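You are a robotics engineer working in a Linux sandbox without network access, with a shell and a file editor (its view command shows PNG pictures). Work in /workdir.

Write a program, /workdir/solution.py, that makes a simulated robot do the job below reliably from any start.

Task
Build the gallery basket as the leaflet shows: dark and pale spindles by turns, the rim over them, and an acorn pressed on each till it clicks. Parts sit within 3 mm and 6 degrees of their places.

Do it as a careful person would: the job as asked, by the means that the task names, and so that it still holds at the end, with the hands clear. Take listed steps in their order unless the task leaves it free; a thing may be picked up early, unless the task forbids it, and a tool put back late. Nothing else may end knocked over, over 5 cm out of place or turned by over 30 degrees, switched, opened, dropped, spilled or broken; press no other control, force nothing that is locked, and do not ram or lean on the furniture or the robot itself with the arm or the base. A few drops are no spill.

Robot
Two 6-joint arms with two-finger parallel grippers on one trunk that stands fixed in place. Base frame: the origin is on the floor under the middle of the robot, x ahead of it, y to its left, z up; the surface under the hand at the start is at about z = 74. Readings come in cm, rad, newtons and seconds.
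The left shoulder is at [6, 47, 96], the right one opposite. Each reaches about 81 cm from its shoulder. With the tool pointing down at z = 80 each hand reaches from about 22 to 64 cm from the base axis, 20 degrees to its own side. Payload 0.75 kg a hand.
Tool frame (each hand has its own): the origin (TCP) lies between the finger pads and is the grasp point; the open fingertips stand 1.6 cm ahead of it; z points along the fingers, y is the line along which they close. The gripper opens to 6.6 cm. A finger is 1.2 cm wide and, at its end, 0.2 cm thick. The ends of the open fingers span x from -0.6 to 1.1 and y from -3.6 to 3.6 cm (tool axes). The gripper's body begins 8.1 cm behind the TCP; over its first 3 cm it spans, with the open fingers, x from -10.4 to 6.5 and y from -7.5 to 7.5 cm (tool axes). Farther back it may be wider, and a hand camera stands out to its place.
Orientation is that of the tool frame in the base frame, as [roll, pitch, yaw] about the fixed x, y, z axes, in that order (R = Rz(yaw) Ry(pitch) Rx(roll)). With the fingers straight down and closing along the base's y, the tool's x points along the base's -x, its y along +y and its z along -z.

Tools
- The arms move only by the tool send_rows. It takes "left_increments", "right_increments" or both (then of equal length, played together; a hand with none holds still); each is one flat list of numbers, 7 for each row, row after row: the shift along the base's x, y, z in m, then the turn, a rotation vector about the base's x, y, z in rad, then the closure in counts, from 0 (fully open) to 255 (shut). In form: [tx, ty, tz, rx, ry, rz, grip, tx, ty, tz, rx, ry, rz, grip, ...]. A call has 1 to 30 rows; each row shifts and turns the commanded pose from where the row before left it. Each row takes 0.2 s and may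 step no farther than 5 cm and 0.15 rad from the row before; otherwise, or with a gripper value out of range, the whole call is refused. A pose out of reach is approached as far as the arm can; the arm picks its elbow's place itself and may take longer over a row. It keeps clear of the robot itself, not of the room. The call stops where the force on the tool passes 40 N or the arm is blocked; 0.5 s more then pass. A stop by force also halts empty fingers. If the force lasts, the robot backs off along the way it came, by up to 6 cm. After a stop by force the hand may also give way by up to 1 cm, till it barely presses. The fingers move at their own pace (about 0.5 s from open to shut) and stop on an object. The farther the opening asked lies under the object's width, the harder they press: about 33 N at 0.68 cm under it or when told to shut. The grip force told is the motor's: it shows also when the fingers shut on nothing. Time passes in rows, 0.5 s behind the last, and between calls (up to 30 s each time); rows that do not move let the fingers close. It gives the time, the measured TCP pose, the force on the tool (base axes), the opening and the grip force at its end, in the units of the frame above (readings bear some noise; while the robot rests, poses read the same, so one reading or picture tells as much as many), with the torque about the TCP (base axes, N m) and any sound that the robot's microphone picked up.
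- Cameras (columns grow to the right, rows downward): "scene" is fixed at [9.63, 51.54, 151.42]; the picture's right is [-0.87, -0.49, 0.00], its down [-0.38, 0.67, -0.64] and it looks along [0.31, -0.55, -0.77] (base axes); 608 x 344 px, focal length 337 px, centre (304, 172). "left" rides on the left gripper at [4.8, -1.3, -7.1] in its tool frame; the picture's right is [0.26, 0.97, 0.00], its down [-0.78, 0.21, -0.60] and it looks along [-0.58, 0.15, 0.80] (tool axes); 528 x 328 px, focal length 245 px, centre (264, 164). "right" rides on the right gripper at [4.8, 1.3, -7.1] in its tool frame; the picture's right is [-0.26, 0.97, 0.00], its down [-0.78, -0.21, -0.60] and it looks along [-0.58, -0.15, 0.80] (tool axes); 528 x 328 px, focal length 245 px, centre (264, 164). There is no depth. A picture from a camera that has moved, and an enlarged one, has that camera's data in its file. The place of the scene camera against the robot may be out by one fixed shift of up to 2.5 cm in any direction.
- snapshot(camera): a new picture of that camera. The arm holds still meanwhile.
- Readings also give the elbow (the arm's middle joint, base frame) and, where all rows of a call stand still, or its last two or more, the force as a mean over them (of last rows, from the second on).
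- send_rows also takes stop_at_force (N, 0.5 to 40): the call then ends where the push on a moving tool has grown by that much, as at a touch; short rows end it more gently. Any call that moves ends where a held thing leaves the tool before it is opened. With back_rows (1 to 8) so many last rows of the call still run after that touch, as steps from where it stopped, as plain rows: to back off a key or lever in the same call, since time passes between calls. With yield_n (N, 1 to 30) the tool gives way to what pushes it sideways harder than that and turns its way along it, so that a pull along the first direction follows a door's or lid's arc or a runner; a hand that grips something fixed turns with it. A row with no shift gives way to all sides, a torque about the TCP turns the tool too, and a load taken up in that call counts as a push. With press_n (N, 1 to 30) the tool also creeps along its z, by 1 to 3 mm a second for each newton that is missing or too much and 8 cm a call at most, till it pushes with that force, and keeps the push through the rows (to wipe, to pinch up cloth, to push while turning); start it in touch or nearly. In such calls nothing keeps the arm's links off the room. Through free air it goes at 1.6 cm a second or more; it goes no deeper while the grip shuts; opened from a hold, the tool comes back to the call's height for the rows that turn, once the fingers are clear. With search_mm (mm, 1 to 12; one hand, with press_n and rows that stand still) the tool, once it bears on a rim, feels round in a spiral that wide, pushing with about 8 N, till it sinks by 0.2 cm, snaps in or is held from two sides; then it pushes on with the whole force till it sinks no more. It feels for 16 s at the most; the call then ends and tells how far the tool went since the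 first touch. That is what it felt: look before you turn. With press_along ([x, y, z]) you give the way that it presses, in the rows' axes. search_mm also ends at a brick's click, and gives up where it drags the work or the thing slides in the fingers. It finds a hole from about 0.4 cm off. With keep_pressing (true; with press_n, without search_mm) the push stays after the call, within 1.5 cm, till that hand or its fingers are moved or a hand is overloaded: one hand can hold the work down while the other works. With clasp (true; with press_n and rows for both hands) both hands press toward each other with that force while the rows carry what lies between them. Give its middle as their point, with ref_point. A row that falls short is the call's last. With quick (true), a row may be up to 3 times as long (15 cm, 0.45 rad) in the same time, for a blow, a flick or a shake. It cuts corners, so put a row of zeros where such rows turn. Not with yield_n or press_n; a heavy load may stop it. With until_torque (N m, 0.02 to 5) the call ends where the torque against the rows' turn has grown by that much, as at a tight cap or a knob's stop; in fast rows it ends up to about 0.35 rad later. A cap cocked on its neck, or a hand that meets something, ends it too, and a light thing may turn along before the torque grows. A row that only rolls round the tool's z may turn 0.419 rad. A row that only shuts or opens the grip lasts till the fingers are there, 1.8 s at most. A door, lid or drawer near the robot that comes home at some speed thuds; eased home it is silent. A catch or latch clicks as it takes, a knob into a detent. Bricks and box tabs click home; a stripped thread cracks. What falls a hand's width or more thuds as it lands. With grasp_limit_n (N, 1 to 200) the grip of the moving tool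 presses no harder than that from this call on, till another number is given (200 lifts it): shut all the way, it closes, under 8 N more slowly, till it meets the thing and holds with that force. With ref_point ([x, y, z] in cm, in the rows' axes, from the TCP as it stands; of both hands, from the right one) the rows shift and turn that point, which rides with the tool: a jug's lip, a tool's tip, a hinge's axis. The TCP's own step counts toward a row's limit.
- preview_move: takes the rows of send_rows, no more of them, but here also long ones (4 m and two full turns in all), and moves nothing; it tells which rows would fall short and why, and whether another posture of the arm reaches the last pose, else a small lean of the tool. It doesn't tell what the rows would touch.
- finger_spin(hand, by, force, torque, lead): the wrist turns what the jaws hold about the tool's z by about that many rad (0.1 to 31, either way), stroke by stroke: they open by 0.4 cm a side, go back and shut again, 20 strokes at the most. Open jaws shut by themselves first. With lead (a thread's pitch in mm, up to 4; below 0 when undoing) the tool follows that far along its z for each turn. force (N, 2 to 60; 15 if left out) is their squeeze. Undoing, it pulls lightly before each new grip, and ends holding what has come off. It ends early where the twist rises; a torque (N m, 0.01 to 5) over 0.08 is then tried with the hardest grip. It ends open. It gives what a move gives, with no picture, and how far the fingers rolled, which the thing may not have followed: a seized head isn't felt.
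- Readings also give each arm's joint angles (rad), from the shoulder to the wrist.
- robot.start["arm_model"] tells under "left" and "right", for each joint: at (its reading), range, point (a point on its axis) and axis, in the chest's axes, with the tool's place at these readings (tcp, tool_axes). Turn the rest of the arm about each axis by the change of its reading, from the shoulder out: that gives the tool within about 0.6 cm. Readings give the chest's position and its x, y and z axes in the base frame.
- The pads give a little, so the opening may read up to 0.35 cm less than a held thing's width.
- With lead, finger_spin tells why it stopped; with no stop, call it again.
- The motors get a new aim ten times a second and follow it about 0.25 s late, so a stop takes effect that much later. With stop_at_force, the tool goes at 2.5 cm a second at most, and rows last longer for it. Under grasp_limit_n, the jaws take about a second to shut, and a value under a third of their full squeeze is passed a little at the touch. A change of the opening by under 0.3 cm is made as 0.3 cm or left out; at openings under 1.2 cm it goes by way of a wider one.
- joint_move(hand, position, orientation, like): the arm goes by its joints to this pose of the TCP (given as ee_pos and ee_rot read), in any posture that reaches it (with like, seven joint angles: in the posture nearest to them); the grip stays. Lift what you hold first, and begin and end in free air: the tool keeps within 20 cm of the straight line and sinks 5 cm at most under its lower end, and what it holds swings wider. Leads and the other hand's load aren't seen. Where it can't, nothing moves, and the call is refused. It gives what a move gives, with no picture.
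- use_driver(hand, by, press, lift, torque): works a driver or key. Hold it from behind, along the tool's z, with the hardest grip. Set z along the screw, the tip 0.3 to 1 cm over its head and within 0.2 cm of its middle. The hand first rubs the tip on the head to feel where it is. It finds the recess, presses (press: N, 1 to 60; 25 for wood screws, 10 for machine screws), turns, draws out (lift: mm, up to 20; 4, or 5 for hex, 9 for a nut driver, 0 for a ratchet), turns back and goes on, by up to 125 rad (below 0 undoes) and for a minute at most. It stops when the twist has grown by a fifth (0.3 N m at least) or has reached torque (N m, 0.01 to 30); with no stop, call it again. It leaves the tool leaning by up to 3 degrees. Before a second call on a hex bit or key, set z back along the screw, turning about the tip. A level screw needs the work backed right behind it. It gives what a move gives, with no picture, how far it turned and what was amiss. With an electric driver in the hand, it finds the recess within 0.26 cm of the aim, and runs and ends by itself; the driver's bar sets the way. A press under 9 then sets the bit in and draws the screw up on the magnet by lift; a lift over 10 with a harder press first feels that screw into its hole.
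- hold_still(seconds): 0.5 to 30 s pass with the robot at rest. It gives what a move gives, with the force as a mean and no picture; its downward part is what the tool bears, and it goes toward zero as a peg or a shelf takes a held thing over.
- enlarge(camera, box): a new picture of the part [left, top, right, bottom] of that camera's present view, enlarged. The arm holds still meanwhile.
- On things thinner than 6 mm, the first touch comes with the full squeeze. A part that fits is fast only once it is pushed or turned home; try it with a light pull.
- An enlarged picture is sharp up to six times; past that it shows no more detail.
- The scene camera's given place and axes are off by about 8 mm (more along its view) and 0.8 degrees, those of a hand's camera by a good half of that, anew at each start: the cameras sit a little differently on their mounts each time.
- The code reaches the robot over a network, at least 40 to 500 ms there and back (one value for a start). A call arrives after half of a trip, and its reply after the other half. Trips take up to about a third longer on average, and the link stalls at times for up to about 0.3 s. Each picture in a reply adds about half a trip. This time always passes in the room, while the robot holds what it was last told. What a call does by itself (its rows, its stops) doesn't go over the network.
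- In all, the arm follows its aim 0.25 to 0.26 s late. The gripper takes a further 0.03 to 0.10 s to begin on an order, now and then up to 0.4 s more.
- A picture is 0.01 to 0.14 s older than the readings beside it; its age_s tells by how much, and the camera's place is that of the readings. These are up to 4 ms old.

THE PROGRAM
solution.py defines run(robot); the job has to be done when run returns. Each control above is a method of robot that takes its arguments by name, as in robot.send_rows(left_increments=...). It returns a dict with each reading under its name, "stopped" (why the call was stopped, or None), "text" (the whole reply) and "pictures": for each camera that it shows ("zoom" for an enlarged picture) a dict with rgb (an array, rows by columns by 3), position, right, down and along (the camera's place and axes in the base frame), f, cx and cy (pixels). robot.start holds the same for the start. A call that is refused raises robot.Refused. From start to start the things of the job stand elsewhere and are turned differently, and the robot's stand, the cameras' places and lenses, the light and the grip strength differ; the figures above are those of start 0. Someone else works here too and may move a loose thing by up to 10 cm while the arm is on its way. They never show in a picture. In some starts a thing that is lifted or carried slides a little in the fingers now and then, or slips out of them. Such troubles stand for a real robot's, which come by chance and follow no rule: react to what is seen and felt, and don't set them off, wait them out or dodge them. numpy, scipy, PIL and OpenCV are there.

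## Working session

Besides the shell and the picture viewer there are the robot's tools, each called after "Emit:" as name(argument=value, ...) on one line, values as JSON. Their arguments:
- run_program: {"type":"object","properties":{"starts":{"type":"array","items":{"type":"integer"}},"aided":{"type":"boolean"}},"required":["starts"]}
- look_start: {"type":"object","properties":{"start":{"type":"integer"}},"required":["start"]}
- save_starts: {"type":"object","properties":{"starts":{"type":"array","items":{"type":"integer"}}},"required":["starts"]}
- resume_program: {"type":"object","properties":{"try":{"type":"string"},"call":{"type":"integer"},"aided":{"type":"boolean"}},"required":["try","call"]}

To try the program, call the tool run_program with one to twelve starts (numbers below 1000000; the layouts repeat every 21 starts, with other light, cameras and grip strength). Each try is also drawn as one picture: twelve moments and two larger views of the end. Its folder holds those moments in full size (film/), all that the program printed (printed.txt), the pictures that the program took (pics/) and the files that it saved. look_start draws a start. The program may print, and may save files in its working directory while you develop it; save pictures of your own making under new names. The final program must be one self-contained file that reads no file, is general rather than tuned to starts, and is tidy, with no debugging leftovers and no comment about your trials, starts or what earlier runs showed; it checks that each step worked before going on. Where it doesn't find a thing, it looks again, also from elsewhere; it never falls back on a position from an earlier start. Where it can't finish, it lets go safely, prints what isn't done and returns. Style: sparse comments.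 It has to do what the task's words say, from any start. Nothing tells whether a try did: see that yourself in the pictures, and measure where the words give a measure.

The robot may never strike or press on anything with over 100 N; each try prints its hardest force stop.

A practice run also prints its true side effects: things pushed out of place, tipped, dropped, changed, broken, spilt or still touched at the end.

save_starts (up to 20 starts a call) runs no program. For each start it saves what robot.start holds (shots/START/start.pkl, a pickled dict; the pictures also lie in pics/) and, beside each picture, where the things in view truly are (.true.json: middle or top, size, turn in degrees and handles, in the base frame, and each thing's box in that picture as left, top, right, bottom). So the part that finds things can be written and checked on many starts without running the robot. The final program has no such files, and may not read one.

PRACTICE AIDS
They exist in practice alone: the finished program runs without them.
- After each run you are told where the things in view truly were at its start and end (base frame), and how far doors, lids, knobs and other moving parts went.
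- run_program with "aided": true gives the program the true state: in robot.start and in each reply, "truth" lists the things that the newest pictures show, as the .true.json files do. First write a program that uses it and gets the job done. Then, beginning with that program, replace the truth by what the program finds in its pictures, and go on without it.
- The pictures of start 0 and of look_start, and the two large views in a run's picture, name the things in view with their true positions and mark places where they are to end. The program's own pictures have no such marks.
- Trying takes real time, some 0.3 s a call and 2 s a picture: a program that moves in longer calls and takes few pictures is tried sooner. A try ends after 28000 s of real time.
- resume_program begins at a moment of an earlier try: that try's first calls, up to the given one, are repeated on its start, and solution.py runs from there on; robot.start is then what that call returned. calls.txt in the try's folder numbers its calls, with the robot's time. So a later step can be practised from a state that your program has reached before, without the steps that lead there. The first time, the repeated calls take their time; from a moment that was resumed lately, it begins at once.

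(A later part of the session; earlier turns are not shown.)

```bash
cd /workdir; cat src/10_geometry.py src/20_vision.py
```

```text
"""Builds the gallery basket with two soft arms and their hand cameras. Lengths are in cm."""
import cv2
import numpy as np
from scipy import ndimage
from scipy.spatial.transform import Rotation

TABLE = 74.0
X, Y, UP = np.eye(3)

DISH_TOP, DISH_R, HOLE_CIRCLE = 1.8, 9.2, 7.75
RIM_TOP, RIM_IN, RIM_OUT = 1.2, 6.55, 8.95
RACK_TOP = 2.0
TIP = np.array([0.25, 0.0, 1.6])


class Trouble(Exception):
    """A step did not work out."""


# Poses are 4 x 4 matrices; a twist is a shift followed by a rotation vector.

def rot(v):
    return cv2.Rodrigues(np.array(v, float))[0]


def rotvec(R):
    return Rotation.from_matrix(R).as_rotvec()


def pose(p=(0, 0, 0), R=np.eye(3)):
    T = np.eye(4)
    T[:3, :3], T[:3, 3] = R, p
    return T


def inv(T):
    return pose(-T[:3, 3] @ T[:3, :3], T[:3, :3].T)


def apply(T, P):
    return np.asarray(P, float) @ T[:3, :3].T + T[:3, 3]


def nudge(T, twist):
    return pose(T[:3, 3] + twist[:3], rot(twist[3:]) @ T[:3, :3])


def between(A, B):
    return np.r_[B[:3, 3] - A[:3, 3], rotvec(B[:3, :3] @ A[:3, :3].T)]


def shifted(T, d):
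    return pose(T[:3, 3] + d, T[:3, :3])


def on_table(x, y, yaw=0.0, height=0.0):
    return pose((x, y, TABLE + height), rot(UP * yaw))


def unit(v):
    return v / (np.linalg.norm(v, axis=-1, keepdims=True) + 1e-12)


def heading(v):
    return np.arctan2(v[1], v[0])


def toward(angle):
    return np.array([np.cos(angle), np.sin(angle), 0.0])


def wrap(angle, period=2 * np.pi):
    return (angle + period / 2) % period - period / 2


def gap(a, b):
    return np.linalg.norm(np.asarray(a)[..., :2] - np.asarray(b)[..., :2], axis=-1)


def turn_onto(a, b):
    axis = np.cross(a, b)
    return rot(unit(axis) * np.arctan2(np.linalg.norm(axis), a @ b))


def circle(r, z, n):
    a = np.arange(n) * 2 * np.pi / n
    return np.c_[r * np.cos(a), r * np.sin(a), np.full(n, z)]


def hand_axes(azimuth, tilt):
    """Fingers down, leaning by tilt toward azimuth; the camera is on the side behind."""
    return rot(UP * azimuth) @ rot(-Y * tilt) @ np.diag([-1.0, 1.0, -1.0])


def tip_pose(tip, R):
    return pose(np.asarray(tip, float) - R @ TIP, R)


def read_pose(reply, side):
    return pose(reply[side + "_ee_pos"], Rotation.from_euler("xyz", reply[side + "_ee_rot"]).as_matrix())


def camera_pose(picture):
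    axes = np.array([picture["right"], picture["down"], picture["along"]], float).T
    return pose(picture["position"], Rotation.from_matrix(axes).as_matrix())


class Chain:
    """Kinematics in the joints waist, shoulder, elbow, forearm roll, wrist pitch, wrist roll."""

    FLANGE = np.array([[0.0, 0.0, 1.0], [0.0, 1.0, 0.0], [-1.0, 0.0, 0.0]])

    def __init__(self, start, side):
        model, used = start["arm_model"][side], [0, 1, 3, 4, 5, 6]
        points, chest = np.array(model["point"])[used], np.array(start["chest position"], float)
        self.shoulder = chest + points[1]
        self.upper, self.fore, self.hand = (np.linalg.norm(a - b) for a, b in (
            (points[2], points[1]), (points[4], points[2]), (np.array(model["tcp"]), points[4])))
        axes = Rotation.from_matrix(np.array(model["tool_axes"]).T).as_matrix()
        q = self.ik(pose(chest + model["tcp"], axes), np.zeros(6))
        self.limits = np.array(model["range"])[used]
        self.limits[1:3] += (q - np.array(model["at"])[used])[1:3, None]

    def fk(self, q, full=False):
        waist = rot(UP * q[0])
        fore = waist @ rot(Y * (q[1] + q[2] - np.pi / 2))
        rolled = fore @ rot(X * q[3])
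        R = rolled @ rot(Y * q[4]) @ rot(X * q[5]) @ self.FLANGE
        elbow = self.shoulder + self.upper * (waist[:, 0] * np.sin(q[1]) + UP * np.cos(q[1]))
        wrist = elbow + self.fore * fore[:, 0]
        T = pose(wrist + self.hand * R[:, 2], R)
        if not full:
            return T
        axes = np.array([UP, waist[:, 1], waist[:, 1], fore[:, 0], rolled[:, 1], R[:, 2]])
        return T, axes, np.array([self.shoulder, self.shoulder, elbow, wrist, wrist, wrist])

    def jacobian(self, q, point):
        _, axes, points = self.fk(q, True)
        return np.vstack([np.cross(axes, point - points).T, axes.T])

    def ik(self, T, near):
        d = T[:3, 3] - self.hand * T[:3, 2] - self.shoulder
        reach = np.linalg.norm(d)
        bend = np.arccos(np.clip((reach ** 2 - self.upper ** 2 - self.fore ** 2) / (2 * self.upper * self.fore), -1, 1))
        lean = np.arctan2(np.hypot(d[0], d[1]), d[2]) - np.arctan2(
            self.fore * np.sin(bend), self.upper + self.fore * np.cos(bend))
        W = (rot(UP * heading(d)) @ rot(Y * (lean + bend - np.pi / 2))).T @ T[:3, :3] @ self.FLANGE.T
        rolls = np.array([np.arctan2(W[1, 0], -W[2, 0]), np.arctan2(W[0, 1], W[0, 2])])
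        pitch = np.arccos(np.clip(W[0, 0], -1, 1))
        if abs(wrap(rolls[0] - near[3])) > 2.4:
            rolls, pitch = rolls + np.pi, -pitch
        rolls = near[[3, 5]] + wrap(rolls - near[[3, 5]])
        return np.array([heading(d), lean, bend, rolls[0], pitch, rolls[1]])

    def comfort(self, q):
        """How far (rad) a posture is from joint limits, a stretched elbow and a straight wrist."""
        return min((q - self.limits[:, 0]).min(), (self.limits[:, 1] - q).min(), q[2] - 0.25, q[4] - 0.15,
                   1.75 - abs(q[3]))


# Turned parts as (radius, height) outlines, from the foot up.

DISH = np.array([(0, 0), (8.95, 0), (9.2, 0.25), (9.2, 1.55), (8.95, 1.8), (0, 1.8)])
RIM = np.array([(6.75, 0), (8.75, 0), (8.95, 0.2), (8.95, 1.0), (8.75, 1.2), (6.75, 1.2), (6.55, 1.0), (6.55, 0.2),
                (6.75, 0), (8.75, 0)])
ACORN = np.array([(0, 0), (0.8, 0), (0.94, 0.16), (0.94, 0.91), (0.82, 1.0), (0.84, 1.31), (0.7, 1.72), (0.55, 2.0),
                  (0.2, 2.26), (0, 2.42)])
SPINDLE = np.array([(0, 0), (0.27, 0), (0.39, 0.12), (0.39, 1.1), (0.74, 1.1), (0.74, 1.52), (0.52, 1.72), (0.66, 1.92),
                    (0.57, 2.27), (0.8, 2.85), (0.85, 3.12), (0.75, 4.11), (0.6, 5.21), (0.49, 6.0), (0.67, 6.41),
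                    (0.58, 6.72), (0.74, 6.91), (0.74, 7.33), (0.39, 7.4), (0.39, 9.38), (0.27, 9.5), (0, 9.5)])
TABLE_TONE = np.array([-0.295, -0.19, 4.8])
HOLES = circle(HOLE_CIRCLE, 0.0, 8)

# Cross-sections of a finger: height along the tool, x from, x to, y from, y to (y beyond the jaw's opening).
FINGER = np.array([(1.6, -0.3, 0.85, 0.0, 0.3), (-4.6, -2.6, 2.4, 0.55, 2.5), (-6.6, -2.8, 2.6, 0.65, 2.7)])

# Kinds of edge: colour mix that falls outward across it (None: any change), colour inside, colour outside.
EDGES = {"wood": ((1, 0, -1), "wood", "table"), "hole": ((-1, 0, 0), None, "wood"),
         "acorn": ((1, -1.3, 0), "acorn", None), "pale": (None, "pale", None), "dark": (None, "dark", None),
         "finger": (None, "finger", None)}


def above(x, level, soft):
    return np.clip(0.5 + (x - level) / (2 * soft), 0, 1)


def tones(rgb):
    """Red against green, green against blue, and lightness."""
    return np.log(rgb + 4.0) @ np.array([[1, 0, 1 / 3], [-1, 1, 1 / 3], [0, -1, 1 / 3]])


def likeness(name, tone):
    a, b, light = np.moveaxis(tone, -1, 0)
    if name == "table":
        return above(-a - b, 0.25, 0.1)
    if name == "finger":
        return above(-light, -4.3, 0.15) * above(-abs(a + b), -0.3, 0.08)
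    if name == "pale":
        return above(b, 0.2, 0.04) * above(b - a, 0.07, 0.04) * above(-a, -0.3, 0.04) * above(light, 4.1, 0.2)
    red = above(a - b, 0.27, 0.08) * above(a, 0.33, 0.08)
    if name == "wood":
        return above(a, 0.21, 0.05) * above(b, 0.15, 0.05) * (1 - red)
    if name == "dark":
        return above(a, 0.17, 0.05) * above(b, 0.1, 0.05) * above(-light, -4.5, 0.15) * (1 - red)
    return red


class View:
    """A picture with its camera's pose and colour cast."""

    def __init__(self, picture, T, tool=None, opening=0.0, cast=0.0):
        self.rgb = np.ascontiguousarray(picture["rgb"], np.uint8)
        self.f, self.centre = picture["f"], np.array([picture["cx"], picture["cy"]]) - 0.5
        self.size = np.array(self.rgb.shape[1::-1])
        self.T, self.tool, self.opening, self.cast = T, tool, opening, cast

    @property
    def eye(self):
        return self.T[:3, 3]

    def project(self, P):
        C = (P - self.eye) @ self.T[:3, :3]
        return self.centre + self.f * C[..., :2] / np.maximum(C[..., 2:], 1e-3)

    def on_level(self, uv, z):
        uv = np.asarray(uv, float)
        d = np.concatenate([(uv - self.centre) / self.f, np.ones(uv.shape[:-1] + (1,))], -1) @ self.T[:3, :3].T
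        return self.eye + d * (z - self.eye[2]) / np.minimum(d[..., 2:], -1e-3)

    def scale(self, p):
        return self.f / max((p - self.eye) @ self.T[:3, 2], 1.0)

    def sample(self, uv):
        flat = np.clip(uv.reshape(-1, 2), -5, 5000).astype(np.float32)
        grid = np.resize(flat, (len(flat) // 1024 + 1, 1024, 2))
        out = cv2.remap(self.rgb, grid, None, cv2.INTER_LINEAR, borderMode=cv2.BORDER_REPLICATE)
        return out.reshape(-1, 3)[:len(flat)].reshape(uv.shape[:-1] + (3,)).astype(np.float32)

    def shows(self, name, rgb):
        return likeness(name, tones(rgb) - self.cast)

    def colour(self, name, P):
        return self.shows(name, self.sample(self.project(P)))

    def sees(self, P, border=2.0, margin=0.06):
        """Which points are in the picture and not behind the camera's own fingers."""
        uv = self.project(P)
        seen = ((uv > border) & (uv < self.size - 1 - border)).all(-1)
        if self.tool is None or not seen.any():
            return seen
        back = inv(self.tool)
        eye, ends = apply(back, self.eye), apply(back, P[seen])
        clear = np.ones(len(ends), bool)
        for side in (1, -1):
            start, ray = eye * (1, side, 1) - Y * self.opening / 2, (ends - eye) * (1, side, 1)
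            for normals, offsets in FINGER_SOLIDS:
                slope = ray @ normals.T
                cross = (offsets + margin - normals @ start) / np.where(abs(slope) < 1e-9, 1e-9, slope)
                enter = np.where(slope < 0, cross, 0).max(1)
                clear &= enter >= np.where(slope >= 0, cross, 0.985).min(1)
        seen[seen] = clear
        return seen


def finger_solids():
    solids = []
    for a, b in zip(FINGER, FINGER[1:]):
        normals, offsets = [UP, -UP], [a[0], -b[0]]
        for column, axis, sign in ((1, X, -1), (2, X, 1), (3, Y, -1), (4, Y, 1)):
            n = unit(sign * (axis - UP * (b[column] - a[column]) / (b[0] - a[0])))
            normals.append(n)
            offsets.append(n @ (axis * a[column] + UP * a[0]))
        solids.append((np.array(normals), np.array(offsets)))
    return solids


FINGER_SOLIDS = finger_solids()


def outline(profile, eye, step):
    """Points and outward normals on the contour of a turned part, in its own frame."""
    rho, phi = np.hypot(eye[0], eye[1]) + 1e-6, heading(eye)
    d = np.diff(profile, axis=0)
    length = np.hypot(*d.T)
    n = np.c_[d[:, 1], -d[:, 0]] / length[:, None]
    level = profile[:-1, 0] * n[:, 0] - n[:, 1] * (eye[2] - profile[:-1, 1])
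    rows = []
    for i, (r, z) in enumerate(profile[:-1]):
        if abs(level[i]) < abs(n[i, 0]) * rho:
            count = max(1, round(length[i] / step))
            along = profile[i] + d[i] * ((np.arange(count) + 0.5) / count)[:, None]
            rows.append(np.c_[along, np.tile(np.r_[np.arccos(level[i] / (n[i, 0] * rho)), n[i]], (count, 1))])
        if i and n[i - 1, 0] * n[i, 1] > n[i - 1, 1] * n[i, 0]:
            count = max(2, round(np.pi * r / step))
            a = (np.arange(count) + 0.5) * np.pi / count
            a = a[(n[i, 0] * rho * np.cos(a) > level[i]) != (n[i - 1, 0] * rho * np.cos(a) > level[i - 1])]
            e = unit(np.c_[np.full(len(a), eye[2] - z), r - rho * np.cos(a)])
            rows.append(np.c_[np.tile((r, z), (len(a), 1)), a, e * np.sign(e @ (n[i] + n[i - 1]))[:, None]])
    r, z, a, nr, nz = np.tile(np.vstack(rows), (2, 1)).T
    a = phi + a * np.repeat([1, -1], len(a) // 2)
    P, N = np.c_[r * np.cos(a), r * np.sin(a), z], np.c_[nr * np.cos(a), nr * np.sin(a), nz]
    if profile[0, 0] > 0:
        return P, N
    heights = np.arange(0.02, profile[-1, 1], 0.06)
    rise = np.where(abs(z - eye[2]) < 1e-6, 1e-6, z - eye[2])
    passing = eye[:2] + (P - eye)[:, None, :2] * ((heights - eye[2]) / rise[:, None])[..., None]
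    free = (np.linalg.norm(passing, axis=2) > np.interp(heights, profile[:, 1], profile[:, 0]) - 0.015).all(1)
    return P[free], N[free]


def bores(eye, top, radius, chamfer, which):
    """The visible edge of the dark part of chamfered holes."""
    out = circle(1.0, 0.0, 14)
    centres = np.repeat(HOLES[list(which)], len(out), 0) + UP * top
    out = np.tile(out, (len(which), 1))
    P = centres + out * radius - UP * chamfer
    ray = eye - P
    covered = np.linalg.norm(out * radius + ray * (1, 1, 0) * chamfer / np.maximum(ray[:, 2:], 0.1), axis=1) > radius + chamfer
    N = unit(np.cross(ray, np.cross(UP, out)))
    return P[~covered], (N * np.sign((N * out).sum(1))[:, None])[~covered]


def round_model(kind, holes=range(8)):
    profile, bore = (DISH, (DISH_TOP, 0.39, 0.11)) if kind == "dish" else (RIM, (RIM_TOP, 0.42, 0.15))
    return lambda eye, step: [outline(profile, eye, step) + ("wood",)] + (
        [bores(eye, *bore, holes) + ("hole",)] if len(holes) else [])


def turned_model(profile, colour, low=-1.0, high=99.0):
    def edges(eye, step):
        P, N = outline(profile, eye, step)
        keep = (P[:, 2] > low) & (P[:, 2] < high)
        return [(P[keep], N[keep], colour)]
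    return edges


def seek_edges(view, uv, normal, kind, reach):
    """Offset (px) of the likeliest edge along each normal, and whether there is one."""
    mix, inside, outside = EDGES[kind]
    s = np.arange(-np.ceil(reach) - 3, np.ceil(reach) + 3.1, 0.5)
    line = uv[:, None] + normal[:, None] * s[:, None]
    side = normal[:, None, ::-1] * (0.8, -0.8)
    rgb = sum(view.sample(line + k * side) for k in (-1, 0, 1)) / 3
    fall = rgb[:, 3:-7] - rgb[:, 7:-3]
    fall = np.linalg.norm(fall, axis=2) if mix is None else fall @ np.array(mix, np.float32)
    score = fall * np.exp(-0.5 * (s[5:-5] / (1.2 * reach)) ** 2)
    if inside:
        share = view.shows(inside, rgb)
        score = score * np.maximum(share[:, :-10], share[:, 2:-8])
    score = score * (view.shows(outside, rgb[:, 10:]) if outside else 1 - 0.85 * share[:, 10:])
    peak = np.zeros(fall.shape, bool)
    peak[:, 1:-1] = (fall[:, 1:-1] >= fall[:, :-2]) & (fall[:, 1:-1] > fall[:, 2:])
    rows, best = np.arange(len(uv)), np.clip((score * peak).argmax(1), 1, fall.shape[1] - 2)
    a, b, c = (fall[rows, best + k] for k in (-1, 0, 1))
    offset = s[best + 5] + 0.25 * np.clip((a - c) / np.minimum(a - 2 * b + c, -1e-6), -1, 1)
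    return offset, (score * peak)[rows, best] > 7


class Fit:
    """A part's pose, fitted to its edges in some views. Spread is the doubt about the first guess, in the given axes."""

    def __init__(self, views, model, T, spread, reach, axes=np.eye(3), skip=None):
        self.T, guess = T, T
        prior = np.kron(np.eye(2), axes.T) / np.array(spread, float)[:, None]
        finest = max(view.scale(T[:3, 3]) for view in views)
        reaches = [2.5, 2.5]
        while reaches[0] < reach * finest:
            reaches.insert(0, min(reaches[0] * 1.7, reach * finest))
        self.share, self.count, self.information = 0.0, 0, prior.T @ prior
        for pixels in reaches:
            J, miss, tried = self.measure(views, model, pixels, finest, skip)
            if len(miss) < 6:
                self.share, self.count = 0.0, 0
                return
            step, pull = np.zeros(6), prior @ between(self.T, guess)
            for soft in (1.0, 0.5, 0.3, 0.2, 0.2, 0.2):
                weight = 1 / (1 + ((miss - J @ step) / (soft * pixels)) ** 2) ** 2 / (0.3 * pixels) ** 2
                self.information = J.T @ (J * weight[:, None]) + prior.T @ prior
                step = np.linalg.solve(self.information, J.T @ (weight * miss) + prior.T @ pull)
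            self.T = nudge(self.T, step)
        self.count = int((abs(miss - J @ step) < 1.0).sum())
        self.share = self.count / tried

    def measure(self, views, model, pixels, finest, skip):
        rows, misses, tried = [np.zeros((0, 6))], [np.zeros(0)], 1
        for view in views:
            scale = view.scale(self.T[:3, 3])
            for P, N, kind in model(apply(inv(self.T), view.eye), 3.0 / scale):
                P, N = apply(self.T, P), N @ self.T[:3, :3].T
                seen = view.sees(P, border=4.0)
                if skip:
                    seen &= ~skip(view, P)
                if not seen.any():
                    continue
                P, N = P[seen], N[seen]
                flat = (N @ view.T[:3, :3])[:, :2]
                reach = max(2.5, pixels * scale / finest)
                offset, found = seek_edges(view, view.project(P), unit(flat), kind, min(reach, 0.35 * scale + 1)
                                           if kind == "hole" else reach)
                gain = view.f / ((P - view.eye) @ view.T[:3, 2]) / np.linalg.norm(flat, axis=1)
                rows.append((np.c_[N, np.cross(P - self.T[:3, 3], N)] * gain[:, None])[found])
                misses.append(offset[found])
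                tried += len(P)
        return np.vstack(rows), np.concatenate(misses), tried

    def doubt(self, point):
        """Standard deviation (cm) of a point that rides with the part, along x, y and z."""
        carry = np.c_[np.eye(3), np.cross(np.eye(3), point - self.T[:3, 3]).T]
        return np.sqrt(np.diag(carry @ np.linalg.inv(self.information) @ carry.T))


def table_grid(step, height=0.0):
    x, y = np.meshgrid(np.arange(14, 86, step), np.arange(-66, 66, step), indexing="ij")
    return np.stack([x, y, np.full(x.shape, TABLE + height)], -1)


def spot_round(view, kind):
    """Rough place of the dish or the rim lying on the table, and how well it matches."""
    grid = table_grid(0.5, 1.2)
    seen = view.sees(grid) & (gap(grid, view.eye) < 2.5 * (view.eye[2] - TABLE))
    wood, table = (view.colour(name, grid) * seen for name in ("wood", "table"))
    r = np.hypot(*np.mgrid[-13:13.1:0.5, -13:13.1:0.5])
    zones = ((r > 6.8) & (r < 8.8), (r < 5.8), (r > 10.2) & (r < 12.2))
    wanted = (wood - table, wood - table if kind == "dish" else table - wood, table - wood)
    score = np.min([cv2.filter2D(image.astype(np.float32), -1, (zone / zone.sum()).astype(np.float32))
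                    for image, zone in zip(wanted, zones)], 0)
    best = np.unravel_index(ndimage.uniform_filter(score, 3).argmax(), score.shape)
    return on_table(*grid[best][:2]), score[best]


def fit_round(view, kind, T, shift, lean):
    """Fits the dish or the rim from a rough guess, finding its turn from its holes."""
    spread = [shift] * 3 + [lean, lean, 1e-3]
    T = Fit([view], round_model(kind, ()), T, spread, min(shift * 1.5, 2.0)).T
    turns = np.radians(np.arange(-22.5, 22.5, 0.75))
    top = (DISH_TOP if kind == "dish" else RIM_TOP) - 0.15
    P = np.array([apply(T, HOLES @ rot(UP * turn).T + UP * top) for turn in turns])
    red, seen = view.sample(view.project(P))[..., 0], view.sees(P)
    shade = ((red - np.median(red, 0)) * seen).sum(1)
    return Fit([view], round_model(kind), T @ pose(R=rot(UP * turns[shade.argmin()])), spread[:5] + [0.05], 0.3)


def columns(views, kind, grid, heights):
    """How well an upright spindle would stand out from its background at each place of the grid."""
    total, count = np.zeros(grid.shape[:-1]), np.zeros(grid.shape[:-1])
    for view in views:
        side = 1.4 * unit(np.cross(grid - view.eye, UP))
        for height in heights:
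            P = grid + UP * height
            seen = view.sees(P, margin=0.2)
            total += seen * view.colour(kind, P) * (1 - (view.colour(kind, P + side) + view.colour(kind, P - side)) / 2)
            count += seen
    return total / (count + 1)


def peaks(score, grid, apart, least):
    found = []
    for i in np.argsort(-score, None)[:(score > least).sum()]:
        p = grid.reshape(-1, 3)[i]
        if all(gap(p, other) > apart for other, _ in found):
            found.append((p, score.flat[i]))
    return found
```

```bash
cd /workdir; cat src/30_arm.py src/35_room.py
```

```text
OPEN = 6.6

# Doubt about an arm's errors: joint zeros, sag of four joints, base shift, camera shift and camera turn.
ERROR_SPREAD = np.r_[0.03, 0.02, 0.02, 0.03, 0.03, 0.05, 0.005, 0.005, 0.006, 0.006, 0.1, 0.1, 0.3,
                     0.4, 0.4, 0.9, 0.007, 0.007, 0.007]


class Arm:
    """One arm. Poses given to it are true poses; it corrects them for its estimated errors."""

    def __init__(self, robot, side):
        self.robot, self.side, self.reply = robot, side, robot.start
        self.sign = 1 if side == "left" else -1
        self.chain = Chain(robot.start, side)
        self.base = self.chain.shoulder
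        self.mount = inv(read_pose(robot.start, side)) @ camera_pose(robot.start["pictures"][side])
        self.lens = robot.start["pictures"][side]
        self.errors = np.zeros(len(ERROR_SPREAD))
        self.q = self.chain.ik(read_pose(robot.start, side), np.zeros(6))
        self.aim, self.slack, self.grip, self.casts = self.q.copy(), 0.0, 0, []

    def sag(self, q):
        T, axes, points = self.chain.fk(q, True)
        lever = (axes * np.cross(T[:3, 3] - 10 * T[:3, 2] - points, -UP)).sum(1)
        return lever[1:5] / (50, 30, 10, 10)

    def bent(self, q):
        return self.errors[:6] + np.r_[0, self.errors[6:10] * self.sag(q), 0]

    def tool(self, q=None):
        q = self.q if q is None else q
        return shifted(self.chain.fk(q + self.bent(q)), self.errors[10:13])

    def tip(self):
        return apply(self.tool(), TIP)

    def true_mount(self):
        return self.mount @ pose(self.errors[13:16], rot(self.errors[16:19]))

    def camera(self, q):
        """The camera's pose and how it changes with the errors."""
        tool = self.tool(q)
        T = tool @ self.true_mount()
        J = self.chain.jacobian(q + self.bent(q), T[:3, 3] - self.errors[10:13])
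        return T, np.hstack([J, J[:, 1:5] * self.sag(q), np.eye(6)[:, :3], np.kron(np.eye(2), (tool @ self.mount)[:3, :3])])

    def solve(self, T, near=None):
        q = self.chain.ik(shifted(T, -self.errors[10:13]), self.q if near is None else near)
        return q - self.bent(q)

    def posture(self, T):
        return self.solve(T, np.zeros(6))

    def comfort(self, T):
        return self.chain.comfort(self.posture(T))

    def outward(self, p):
        return heading(np.asarray(p)[:2] - self.base[:2])

    @property
    def opening(self):
        return self.reply[self.side + "_grip_width"]

    @property
    def force(self):
        return np.array(self.reply.get(self.side + "_mean force", self.reply[self.side + "_wrist_force"]))

    def play(self, aims, rest=0, **options):
        """Sends the command through these postures; returns the reason if the robot stopped early."""
        rows, before = [], self.chain.fk(self.aim)
        for aim in aims:
            after = self.chain.fk(aim)
            d = between(before, after)
            n = int(max(np.linalg.norm(d[:3]) / 4.9, np.linalg.norm(d[3:]) / 0.149)) + 1
            rows += [[*(d[:3] / (100 * n)), *(d[3:] / n), self.grip]] * n
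            before = after
        rows += [[0] * 6 + [self.grip]] * rest
        goal = aims[-1] if len(aims) else self.aim
        for first in range(0, len(rows), 30):
            increments = [float(v) for row in rows[first:first + 30] for v in row]
            self.reply = self.robot.send_rows(**{self.side + "_increments": increments}, **options)
            if self.reply["stopped"]:
                break
        q = self.chain.ik(read_pose(self.reply, self.side), self.q if self.reply["stopped"] else goal)
        if self.reply["stopped"]:
            goal, self.slack = q, 0.0
        else:
            self.slack = np.clip(self.slack - (goal - self.aim - q + self.q)[1], 0, self.play_band(q))
        self.q, self.aim = q, goal.copy()
        return self.reply["stopped"]

    def play_band(self, q):
        """How far the shoulder's command can reverse before friction lets the joint follow."""
        return 0.035 * self.sag(q)[0]

    def follow(self, postures, gain=1.0, **options):
        """Moves through postures, carrying the present lag along and taking up the shoulder's play."""
        start, slack, aims, last = self.aim + self.slack * np.eye(6)[1], self.slack, [], self.q
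        for q in postures:
            if abs(q[1] - last[1]) > 0.008:
                slack, last = (0.0 if q[1] > last[1] else self.play_band(q)), q
            aim = start + gain * (q - self.q) - slack * np.eye(6)[1]
            aim[2] = max(aim[2], 0.05)
            aims.append(aim)
        return self.play(aims, **options)

    def line(self, T, pace=3.0, **options):
        here = self.tool()
        d = between(here, T)
        n = int(max(np.linalg.norm(d[:3]) / pace, np.linalg.norm(d[3:]) / 0.12)) + 1
        postures = [self.q]
        for k in range(n):
            postures.append(self.solve(nudge(here, d * (k + 1) / n), postures[-1]))
        return self.follow(postures[1:], **options)

    def rise(self, height, pace=3.0):
        return self.line(shifted(self.tool(), UP * height), pace)

    def swing(self, q, **options):
        """Moves by the joints, easing in and out."""
        path = [self.chain.fk(self.q + (q - self.q) * u) for u in np.linspace(0, 1, 9)]
        steps = abs(np.array([between(a, b) for a, b in zip(path, path[1:])]))
        n = int(1.25 * 8 * max(np.linalg.norm(steps[:, :3], axis=1).max() / 4.5,
                               np.linalg.norm(steps[:, 3:], axis=1).max() / 0.14)) + 1
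        speed = np.minimum(np.minimum(np.arange(n) + 0.7, n - np.arange(n) - 0.3), 2.0)
        return self.follow([self.q + (q - self.q) * u for u in np.cumsum(speed) / speed.sum()], **options)

    def settle(self, T, point=TIP, within=0.07, height=0.3, lean=0.02, tries=6):
        """Creeps onto a pose until a point that rides with the tool is in place."""
        for _ in range(tries + 1):
            miss = apply(self.tool(), point) - apply(T, point)
            good = np.hypot(*miss[:2]) < within and abs(miss[2]) < height and \
                np.linalg.norm(between(self.tool(), T)[3:]) < lean
            if good or _ == tries:
                return good
            if np.linalg.norm(miss) > 4 or self.follow([self.solve(T)], gain=0.7):
                raise Trouble("the %s hand did not get to its place" % self.side)

    def fingers(self, width, **options):
        self.grip = int(round(255 * np.clip(1 - width / OPEN, 0, 1)))
        self.play([], rest=1, **options)

    def look(self, around=None, margin=0.6):
        """A picture from the hand, enlarged to frame the given points."""
        box = None
        if around is not None:
            C = apply(inv(self.tool() @ self.true_mount()), around)
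            size = np.array(self.lens["rgb"].shape[1::-1], float)
            uv = (self.lens["cx"], self.lens["cy"]) + self.lens["f"] * C[:, :2] / np.maximum(C[:, 2:], 1)
            pad = margin * self.lens["f"] / max(C[:, 2].mean(), 1)
            low, high = np.clip(uv.min(0) - pad, 0, size), np.clip(uv.max(0) + pad, 0, size)
            half = size / 2 * max(((high - low) / size).max(), 0.2)
            middle = np.clip((low + high) / 2, half, size - half)
            if half[0] < 0.45 * size[0]:
                box = [int(round(v)) for v in (*(middle - half), *(middle + half))]
        if box:
            picture = self.robot.enlarge(camera=self.side, box=box)["pictures"]["zoom"]
        else:
            picture = self.robot.snapshot(camera=self.side)["pictures"][self.side]
        self.q = self.chain.ik(camera_pose(picture) @ inv(self.mount), self.q)
        view = View(picture, self.tool() @ self.true_mount(), self.tool(), self.opening)
        if not box:
            tone = tones(view.rgb[::4, ::4]).reshape(-1, 3)
            table = tone[likeness("table", tone) > 0.9]
            if len(table) > 1000:
                self.casts.append(np.median(table, 0) - TABLE_TONE)
        view.arm, view.q, view.cast = self, self.q, np.median(self.casts or [np.zeros(3)], 0)
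        return view

    def viewpoint(self, target, R, distance, high=0.25):
        """The tool pose with these axes that shows the target above the fingertips."""
        mount = self.true_mount()
        return pose(target - R @ (mount[:3, 3] + distance * unit(mount[:3, 2] - high * mount[:3, 1])), R)


class Calibration:
    """Estimates both arms' errors from sightings of the dish and the rim on the table."""

    def __init__(self, arms):
        self.arms, self.sightings, self.places, self.cost = arms, [], [], 0.0

    def add(self, view, fit, place=None):
        """Takes in a sighting of a known place, else of a new one; returns that place."""
        turn = np.kron(np.eye(2), view.T[:3, :3].T)
        doubt = turn @ np.linalg.inv(fit.information) @ turn.T + np.diag([0.03] * 3 + [0.002] * 3) ** 2
        seen = (view.arm, view.q, inv(view.T) @ fit.T, np.linalg.cholesky(np.linalg.inv(doubt)).T)
        errors, places = [arm.errors for arm in self.arms], self.places
        for where in ([] if place is None else [place]) + [len(places)]:
            self.places = places + [np.r_[fit.T[:2, 3], heading(fit.T[:3, 0])]] * (where == len(places))
            cost = self.solve(self.sightings + [seen + (where,)])
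            if cost < self.cost + 45:
                self.sightings.append(seen + (where,))
                self.cost = cost
                return where
            for arm, old in zip(self.arms, errors):
                arm.errors = old
        self.places = places
        return place

    def solve(self, sightings):
        n = len(ERROR_SPREAD)
        for _ in range(4):
            size = 2 * n + 3 * len(self.places)
            rows = [np.eye(size)[:2 * n] / np.tile(ERROR_SPREAD, 2)[:, None]]
            misses = [-arm.errors / ERROR_SPREAD for arm in self.arms]
            for arm, q, relative, weight, place in sightings:
                camera, J = arm.camera(q)
                seen, (x, y, yaw) = camera @ relative, self.places[place]
                yaw = heading(seen[:3, 0]) + wrap(yaw - heading(seen[:3, 0]), np.pi / 4)
                J[:3] += np.cross(J[3:].T, seen[:3, 3] - camera[:3, 3]).T
                row, first = np.zeros((6, size)), n * self.arms.index(arm)
                row[:, first:first + n] = J
                row[[0, 1, 5], 2 * n + 3 * place + np.arange(3)] = -1
                weight = weight @ np.kron(np.eye(2), camera[:3, :3].T)
                rows.append(weight @ row)
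                misses.append(weight @ between(seen, on_table(x, y, yaw)))
            A, b = np.vstack(rows), np.concatenate(misses)
            step = np.linalg.solve(A.T @ A + 1e-9 * np.eye(size), A.T @ b)
            for k, arm in enumerate(self.arms):
                arm.errors = arm.errors + step[k * n:(k + 1) * n]
            self.places = [place + d for place, d in zip(self.places, step[2 * n:].reshape(-1, 3))]
        return ((A @ step - b) ** 2).sum()

    def where(self, place):
        return on_table(*self.places[place])


def hand_points(opening):
    """Points on the hand's hull in the tool frame."""
    points = []
    for z in np.arange(1.6, -6.7, -0.8):
        x0, x1, y0, y1 = (np.interp(-z, -FINGER[:, 0], FINGER[:, k]) for k in (1, 2, 3, 4))
        points += [(x, side * (opening / 2 + y), z) for x in np.linspace(x0, x1, 3) for y in (y0, y1) for side in (1, -1)]
    points += [(x, y, z) for x in (-2.5, 0, 2.5) for y in np.linspace(-7.6, 7.6, 11) for z in (-8, -11)]
    points += [(x, y, z) for x, z in ((4.2, -8), (5.6, -7.1), (6.6, -8.5)) for y in (-3, -1, 1, 3)]
    points += [(x, y, z) for x, z in ((-4.5, -11), (-6.5, -10.8), (-8.7, -9.5), (-10.8, -11.8)) for y in (-4, -2, 0, 2, 4)]
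    return np.vstack([points] + [circle(4.0, z, 10) for z in (-14, -18, -22)])


def clearance(points, posts):
    """The least distance from the points to upright cylinders, given as x, y, radius and top."""
    low, high = points.min(0), points.max(0)
    near = posts[((posts[:, :2] + posts[:, 2:3] > low[:2] - 4) & (posts[:, :2] - posts[:, 2:3] < high[:2] + 4)).all(1)
                 & (posts[:, 3] > low[2] - 4)]
    if not len(near):
        return 4.0
    beside = np.hypot(points[:, :1] - near[:, 0], points[:, 1:2] - near[:, 1]) - near[:, 2]
    over = points[:, 2:] - near[:, 3]
    return min(4.0, np.where(np.minimum(beside, over) > 0, np.hypot(beside, over), np.maximum(beside, over)).min())


def posts_at(P, radius, height):
    P = np.atleast_2d(P)
    return np.c_[P[:, :2], np.full(len(P), radius), np.broadcast_to(TABLE + height, len(P))]


class Part:
    """A spindle or an acorn; its frame has the origin at its foot and z along its axis."""

    def __init__(self, kind, T):
        self.kind, self.T = kind, T
        self.profile = ACORN if kind == "acorn" else SPINDLE
        self.length = self.profile[-1, 1]

    @property
    def upright(self):
        return self.T[2, 2] > 0.9

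    @property
    def middle(self):
        return apply(self.T, UP * self.length * 0.45)

    def axis(self):
        return np.linspace(0, self.length, int(self.length) + 2)[:, None] * UP

    def model(self, low=-1.0, high=99.0):
        return turned_model(self.profile, self.kind, low, high)

    def posts(self):
        P = apply(self.T, self.axis())
        if self.kind != "acorn" and self.upright:
            return np.vstack([posts_at(P[5], 0.85, P[0, 2] + 7.4 - TABLE), posts_at(P[-1], 0.4, P[-1, 2] - TABLE)])
        return posts_at(P, 0.95, P[:, 2] - TABLE + 0.9 * (not self.upright))
```

```bash
cd /workdir; cat exp/dev.py exp/job0.py exp/job1.py exp/lib1.py exp/off.py
```

```text
import pickle as _pickle, os as _os, time as _time, copy as _copy
np.set_printoptions(precision=2, suppress=True, linewidth=220)
_LOG = open('log.txt', 'w', buffering=1)
def log(*a): print('[%d]' % (_BASE[0] + len(_REC)), *a, file=_LOG)
_REC = []
class Recorder:
    def __init__(self, robot):
        self._r = robot; self.start = robot.start; self.Refused = robot.Refused; self.truth = robot.start.get('truth')
    def __getattr__(self, name):
        def call(**kw):
            r = getattr(self._r, name)(**kw)
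            slim = {k: v for k, v in r.items() if k != 'pictures'}
            slim['pictures'] = {c: {k: (cv2.imencode('.png', v)[1] if k == 'rgb' else v) for k, v in p.items()} for c, p in r.get('pictures', {}).items()}
            _REC.append((name, kw, slim)); self.truth = r.get('truth', self.truth)
            if r.get('stopped'): log('STOP', r['stopped'])
            for k, v in r.items():
                if 'sound' in k or 'heard' in k: log('SOUND', k, v)
            return r
        return call
def save_rec(robot): _pickle.dump((robot.start, _REC, _BASE[0]), open('rec.pkl', 'wb'))

class _Pick(_pickle.Pickler):
    def persistent_id(self, o):
        if isinstance(o, type) and o.__name__ in globals() and globals()[o.__name__] is o and o.__module__ == __name__: return o.__name__
        if isinstance(o, Recorder): return '@robot'
class _Unpick(_pickle.Unpickler):
    def persistent_load(self, i): return self.robot if i == '@robot' else globals()[i]
_BASE = [0]
def checkpoint(job, tag=''):
    n = _BASE[0] + len(_REC)
    with open('ck_%d.pkl' % n, 'wb') as f: _Pick(f).dump(job)
    log('checkpoint', n, tag)
def restore(robot, run, n):
    u = _Unpick(open(_os.path.join('/workdir/runs', run, 'ck_%d.pkl' % n), 'rb')); u.robot = robot
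    _BASE[0] = n
    return u.load()


class Job:
    def __init__(self, robot):
        self.arms = self.left, self.right = Arm(robot, "left"), Arm(robot, "right")
        self.calibration = Calibration(self.arms)
        self.place = {"dish": None, "rim": None}
        self.views = []

    def park(self, arm):
        arm.swing(arm.posture(pose(arm.base * (1, 1, 0) + (27, 0, TABLE + 35), hand_axes(0, 0))))

    def lookout(self, arm, target, distance, turn=0.0, tilt=-0.3, roll=0.0, high=0.2, lowest=TABLE + 16):
        for k in range(25):
            R = hand_axes(arm.outward(target) + turn * 0.97 ** k, tilt + 0.05 * k) @ rot(UP * roll)
            for more in range(20):
                T = arm.viewpoint(target, R, distance + more, high)
                if T[2, 3] > lowest:
                    break
            if arm.comfort(T) > 0.1 and T[2, 3] > lowest:
                return T

    def sight(self, view, kinds=("dish", "rim")):
        for kind in kinds:
            T, score = spot_round(view, kind)
            if score > 0.3:
                fit = fit_round(view, kind, T, 1.5, 0.05)
                c0 = self.calibration.cost
                if fit.share > 0.65 and fit.count > 120:
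                    self.place[kind] = self.calibration.add(view, fit, self.place[kind])
                log(view.arm.side, kind, '%.2f share %.2f n %d' % (score, fit.share, fit.count), fit.T[:3, 3], self.place[kind], 'dcost %.1f' % (self.calibration.cost - c0))

    def survey(self, arm):
        for x, y in ((32, 42), (50, 40), (64, 24), (48, 18), (32, 18), (34, -4), (56, -2)):
            T = self.lookout(arm, np.array([x, arm.sign * y, TABLE]), 42, lowest=TABLE + 27)
            if T is None: log('skip', x, y); continue
            arm.swing(arm.posture(T), rest=1)
            self.views.append(arm.look())
            self.sight(self.views[-1])

    def calibrate(self, arm):
        for turn, tilt, roll, distance in ((0, -0.1, 1.5, 27), (0.7, 0.3, 0, 26), (0, 0.45, 0, 27), (-0.7, 0.3, 0, 26),
                                           (0, -0.1, -1.5, 26), (0, 0.5, -2.6, 25), (0, -0.3, 0, 24)):
            D = self.calibration.where(self.place["dish"])
            T = self.lookout(arm, D[:3, 3] + UP * DISH_TOP, distance, turn, tilt, roll)
            if T is None: log('skip'); continue
            arm.swing(arm.posture(T), rest=1)
            self.views.append(arm.look(apply(D, circle(DISH_R, 1, 16)), 2.0))
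            self.sight(self.views[-1], ("dish",))

    def begin(self):
        for arm in self.arms:
            arm.rise(max(0, TABLE + 32 - arm.tool()[2, 3]))
            self.park(arm)
        self.survey(self.left)
        self.park(self.left)
        self.survey(self.right)
        self.calibrate(self.right)
        self.park(self.right)
        self.calibrate(self.left)
        self.park(self.left)



    def posts(self, without=None):
        found = [self.fixtures] + [part.posts() for part in self.parts if part is not without]
        for kind, top in (("dish", DISH_TOP), ("rim", RIM_TOP)):
            found.append(posts_at(self.calibration.where(self.place[kind])[:3, 3], DISH_R, top))
        return np.vstack(found)

    def room(self, arm, T, posts, opening=None):
        points = hand_points(arm.opening if opening is None else opening)
        if arm.load:
            points = np.vstack([points, apply(arm.hold, arm.load.axis())])
        return clearance(apply(T, points), posts)

    def travel(self, arm, T, **options):
        """Goes to a pose by the joints, as high over things as is needed."""
        posts, start, goal = np.vstack([self.posts(arm.load), posts_at(arm.base, 999, 0)]), arm.q, arm.posture(T)
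        rooms = [self.room(arm, arm.tool(q), posts) for q in (start, goal)]
        shares = np.linspace(0, 1, 13)[1:-1]
        wanted = np.minimum(2.8, np.minimum(rooms[0] + 12 * shares, rooms[1] + 12 * (1 - shares)) - 0.3)
        for lift in np.arange(0, 0.5, 0.05):
            up = -lift * np.eye(6)[1]
            if all(self.room(arm, arm.tool(start + up + (goal - start) * u), posts) > least for u, least in zip(shares, wanted)):
                break
        log('travel lift %.2f' % lift)
        if lift:
            arm.swing(start + up)
            arm.swing(goal + up)
        arm.swing(goal, **options)

def watch(job, p, span=4):
    job.right.look(np.array([p]), span); log('watch')

def short(r): return ' | '.join(l for l in r['text'].split('\n') if not l.startswith(('left_', 'right_', 'chest', 'time', 'left joints', 'right joints')))

def take(job, arm, spindle, tilt, height, az=None):
    p = spindle.T[:3, 3]
    R = hand_axes(arm.outward(p) * 0.5 if az is None else az, tilt)
    pad = TIP - UP * 0.9
    def at(R): return pose(apply(spindle.T, UP * height) - R @ pad, R)
    arm.fingers(4.0)
    job.travel(arm, shifted(at(R), UP * (9.5 - height + 3.5)), rest=1)
    for k in range(2):
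        v = arm.look(apply(spindle.T, spindle.axis()), 1.5)
        f = Fit([v], spindle.model(low=1.2), spindle.T, [0.5, 0.5, 0.05, 0.01, 0.01, 1e-3], 0.6); log('pre', f.T[:3, 3] - spindle.T[:3, 3], f.share, f.count)
        spindle.T = on_table(*f.T[:2, 3], height=0.9)
        if k == 0: arm.settle(shifted(at(R), UP * (9.5 - height + 1.8)), height=0.5, within=0.2)
    arm.fingers(3.0)
    arm.line(shifted(at(R), UP * 0.5), 1.0)
    log('settle', arm.settle(at(R), height=0.2, within=0.1), between(at(R), arm.tool()))
    arm.fingers(0); arm.play([], rest=2); log('grip', arm.opening, between(at(R), arm.tool()))
    arm.load, arm.hold = spindle, inv(arm.tool()) @ spindle.T
    arm.line(shifted(arm.tool(), UP * 4), 0.7, rest=1)

def measure(arm, height):
    spindle = arm.load
    v = arm.look(apply(arm.tool() @ arm.hold, spindle.axis()), 1.5)
    G = arm.tool() @ arm.hold @ pose(UP * height)
    f = Fit([v], lambda eye, step: [(P - UP * height, N, k) for P, N, k in spindle.model(high=height - 1)(eye + UP * height, step)], G, [0.15, 0.1, 0.1, 0.04, 0.1, 0.02], 0.6, axes=arm.tool()[:3, :3])
    new = inv(arm.tool()) @ f.T @ pose(-UP * height)
    log('in hand', new[:3, 3], new[:3, 2], 'change', new[:3, 3] - arm.hold[:3, 3], 'share %.2f n %d' % (f.share, f.count))
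    arm.hold = new

def goal_for(arm, R2, P):
    Rg = turn_onto(R2 @ arm.hold[:3, 2], UP) @ R2
    return pose(P - Rg @ arm.hold[:3, 3], Rg)
import glob, pickle, sys, os, json
_src = ''.join(open(f).read() for f in sorted(glob.glob('/workdir/src/*.py')))
exec(compile(_src, 'src', 'exec'))
np.set_printoptions(precision=2, suppress=True, linewidth=220)
def log(*a): print(*a)
class Fake:
    def __init__(self, start): self.start = start
def load(run, only=None, first=None):
    d = pickle.load(open(run + '/rec.pkl', 'rb')); start, rec = d[:2]; base = d[2] if len(d) > 2 else 0
    if 'arm_model' not in start or len(start.get('pictures', {})) < 3:
        s = run.split('_start')[-1].rstrip('/')
        for r in sorted(glob.glob('/workdir/runs/*_start' + s + '/rec.pkl'))[::-1]:
            st = pickle.load(open(r, 'rb'))[0]
            if 'arm_model' in st and len(st.get('pictures', {})) == 3: start = st; break
    arms = {s: Arm(Fake(start), s) for s in ('left', 'right')}
    if os.path.exists(run + '/errors.pkl'):
        for a, e in zip(arms.values(), pickle.load(open(run + '/errors.pkl', 'rb'))): a.errors = e
    views = []
    for i, (name, kw, r) in enumerate(rec):
        for s, a in arms.items():
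            if s + '_ee_pos' in r:
                a.reply = r; a.q = a.chain.ik(read_pose(r, s), a.q)
        if name in ('snapshot', 'enlarge') and kw['camera'] != 'scene' and (only is None or i + 1 + base in only):
            a = arms[kw['camera']]
            p = dict(list(r['pictures'].values())[0]); p['rgb'] = cv2.imdecode(p['rgb'], 1)
            q = a.chain.ik(camera_pose(p) @ inv(a.mount), a.q)
            v = View(p, a.camera(q)[0], a.tool(q), a.opening); v.arm, v.q, v.call, v.zoom = a, q, i + 1 + base, name == 'enlarge'
            views.append(v)
            if not v.zoom:
                tone = tones(v.rgb[::4, ::4]).reshape(-1, 3); table = tone[likeness('table', tone) > 0.9]
                if len(table) > 1000: a.casts.append(np.median(table, 0) - TABLE_TONE)
    for v in views: v.cast = np.median(v.arm.casts or [np.zeros(3)], 0)
    return start, rec, arms, views
def save(name, rgb): cv2.imwrite('/workdir/tmp/' + name, np.clip(rgb, 0, 255).astype(np.uint8)[..., ::-1])
def grid_of(ims, cols):
    h = max(i.shape[0] for i in ims); w = max(i.shape[1] for i in ims)
    out = np.zeros((h * ((len(ims) + cols - 1) // cols), w * cols, 3), np.float32)
    for k, im in enumerate(ims): out[k // cols * h:k // cols * h + im.shape[0], k % cols * w:k % cols * w + im.shape[1]] = im
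    return out
def draw(view, P, colour=(255, 255, 0), im=None, k=1, r=1):
    if im is None: im = cv2.resize(view.rgb, None, fx=k, fy=k, interpolation=cv2.INTER_CUBIC)
    for u, v in (view.project(P) + 0.5) * k - 0.5:
        if abs(u) < 5000 and abs(v) < 5000: cv2.circle(im, (int(round(u)), int(round(v))), r - 1, colour, -1)
    return im
```

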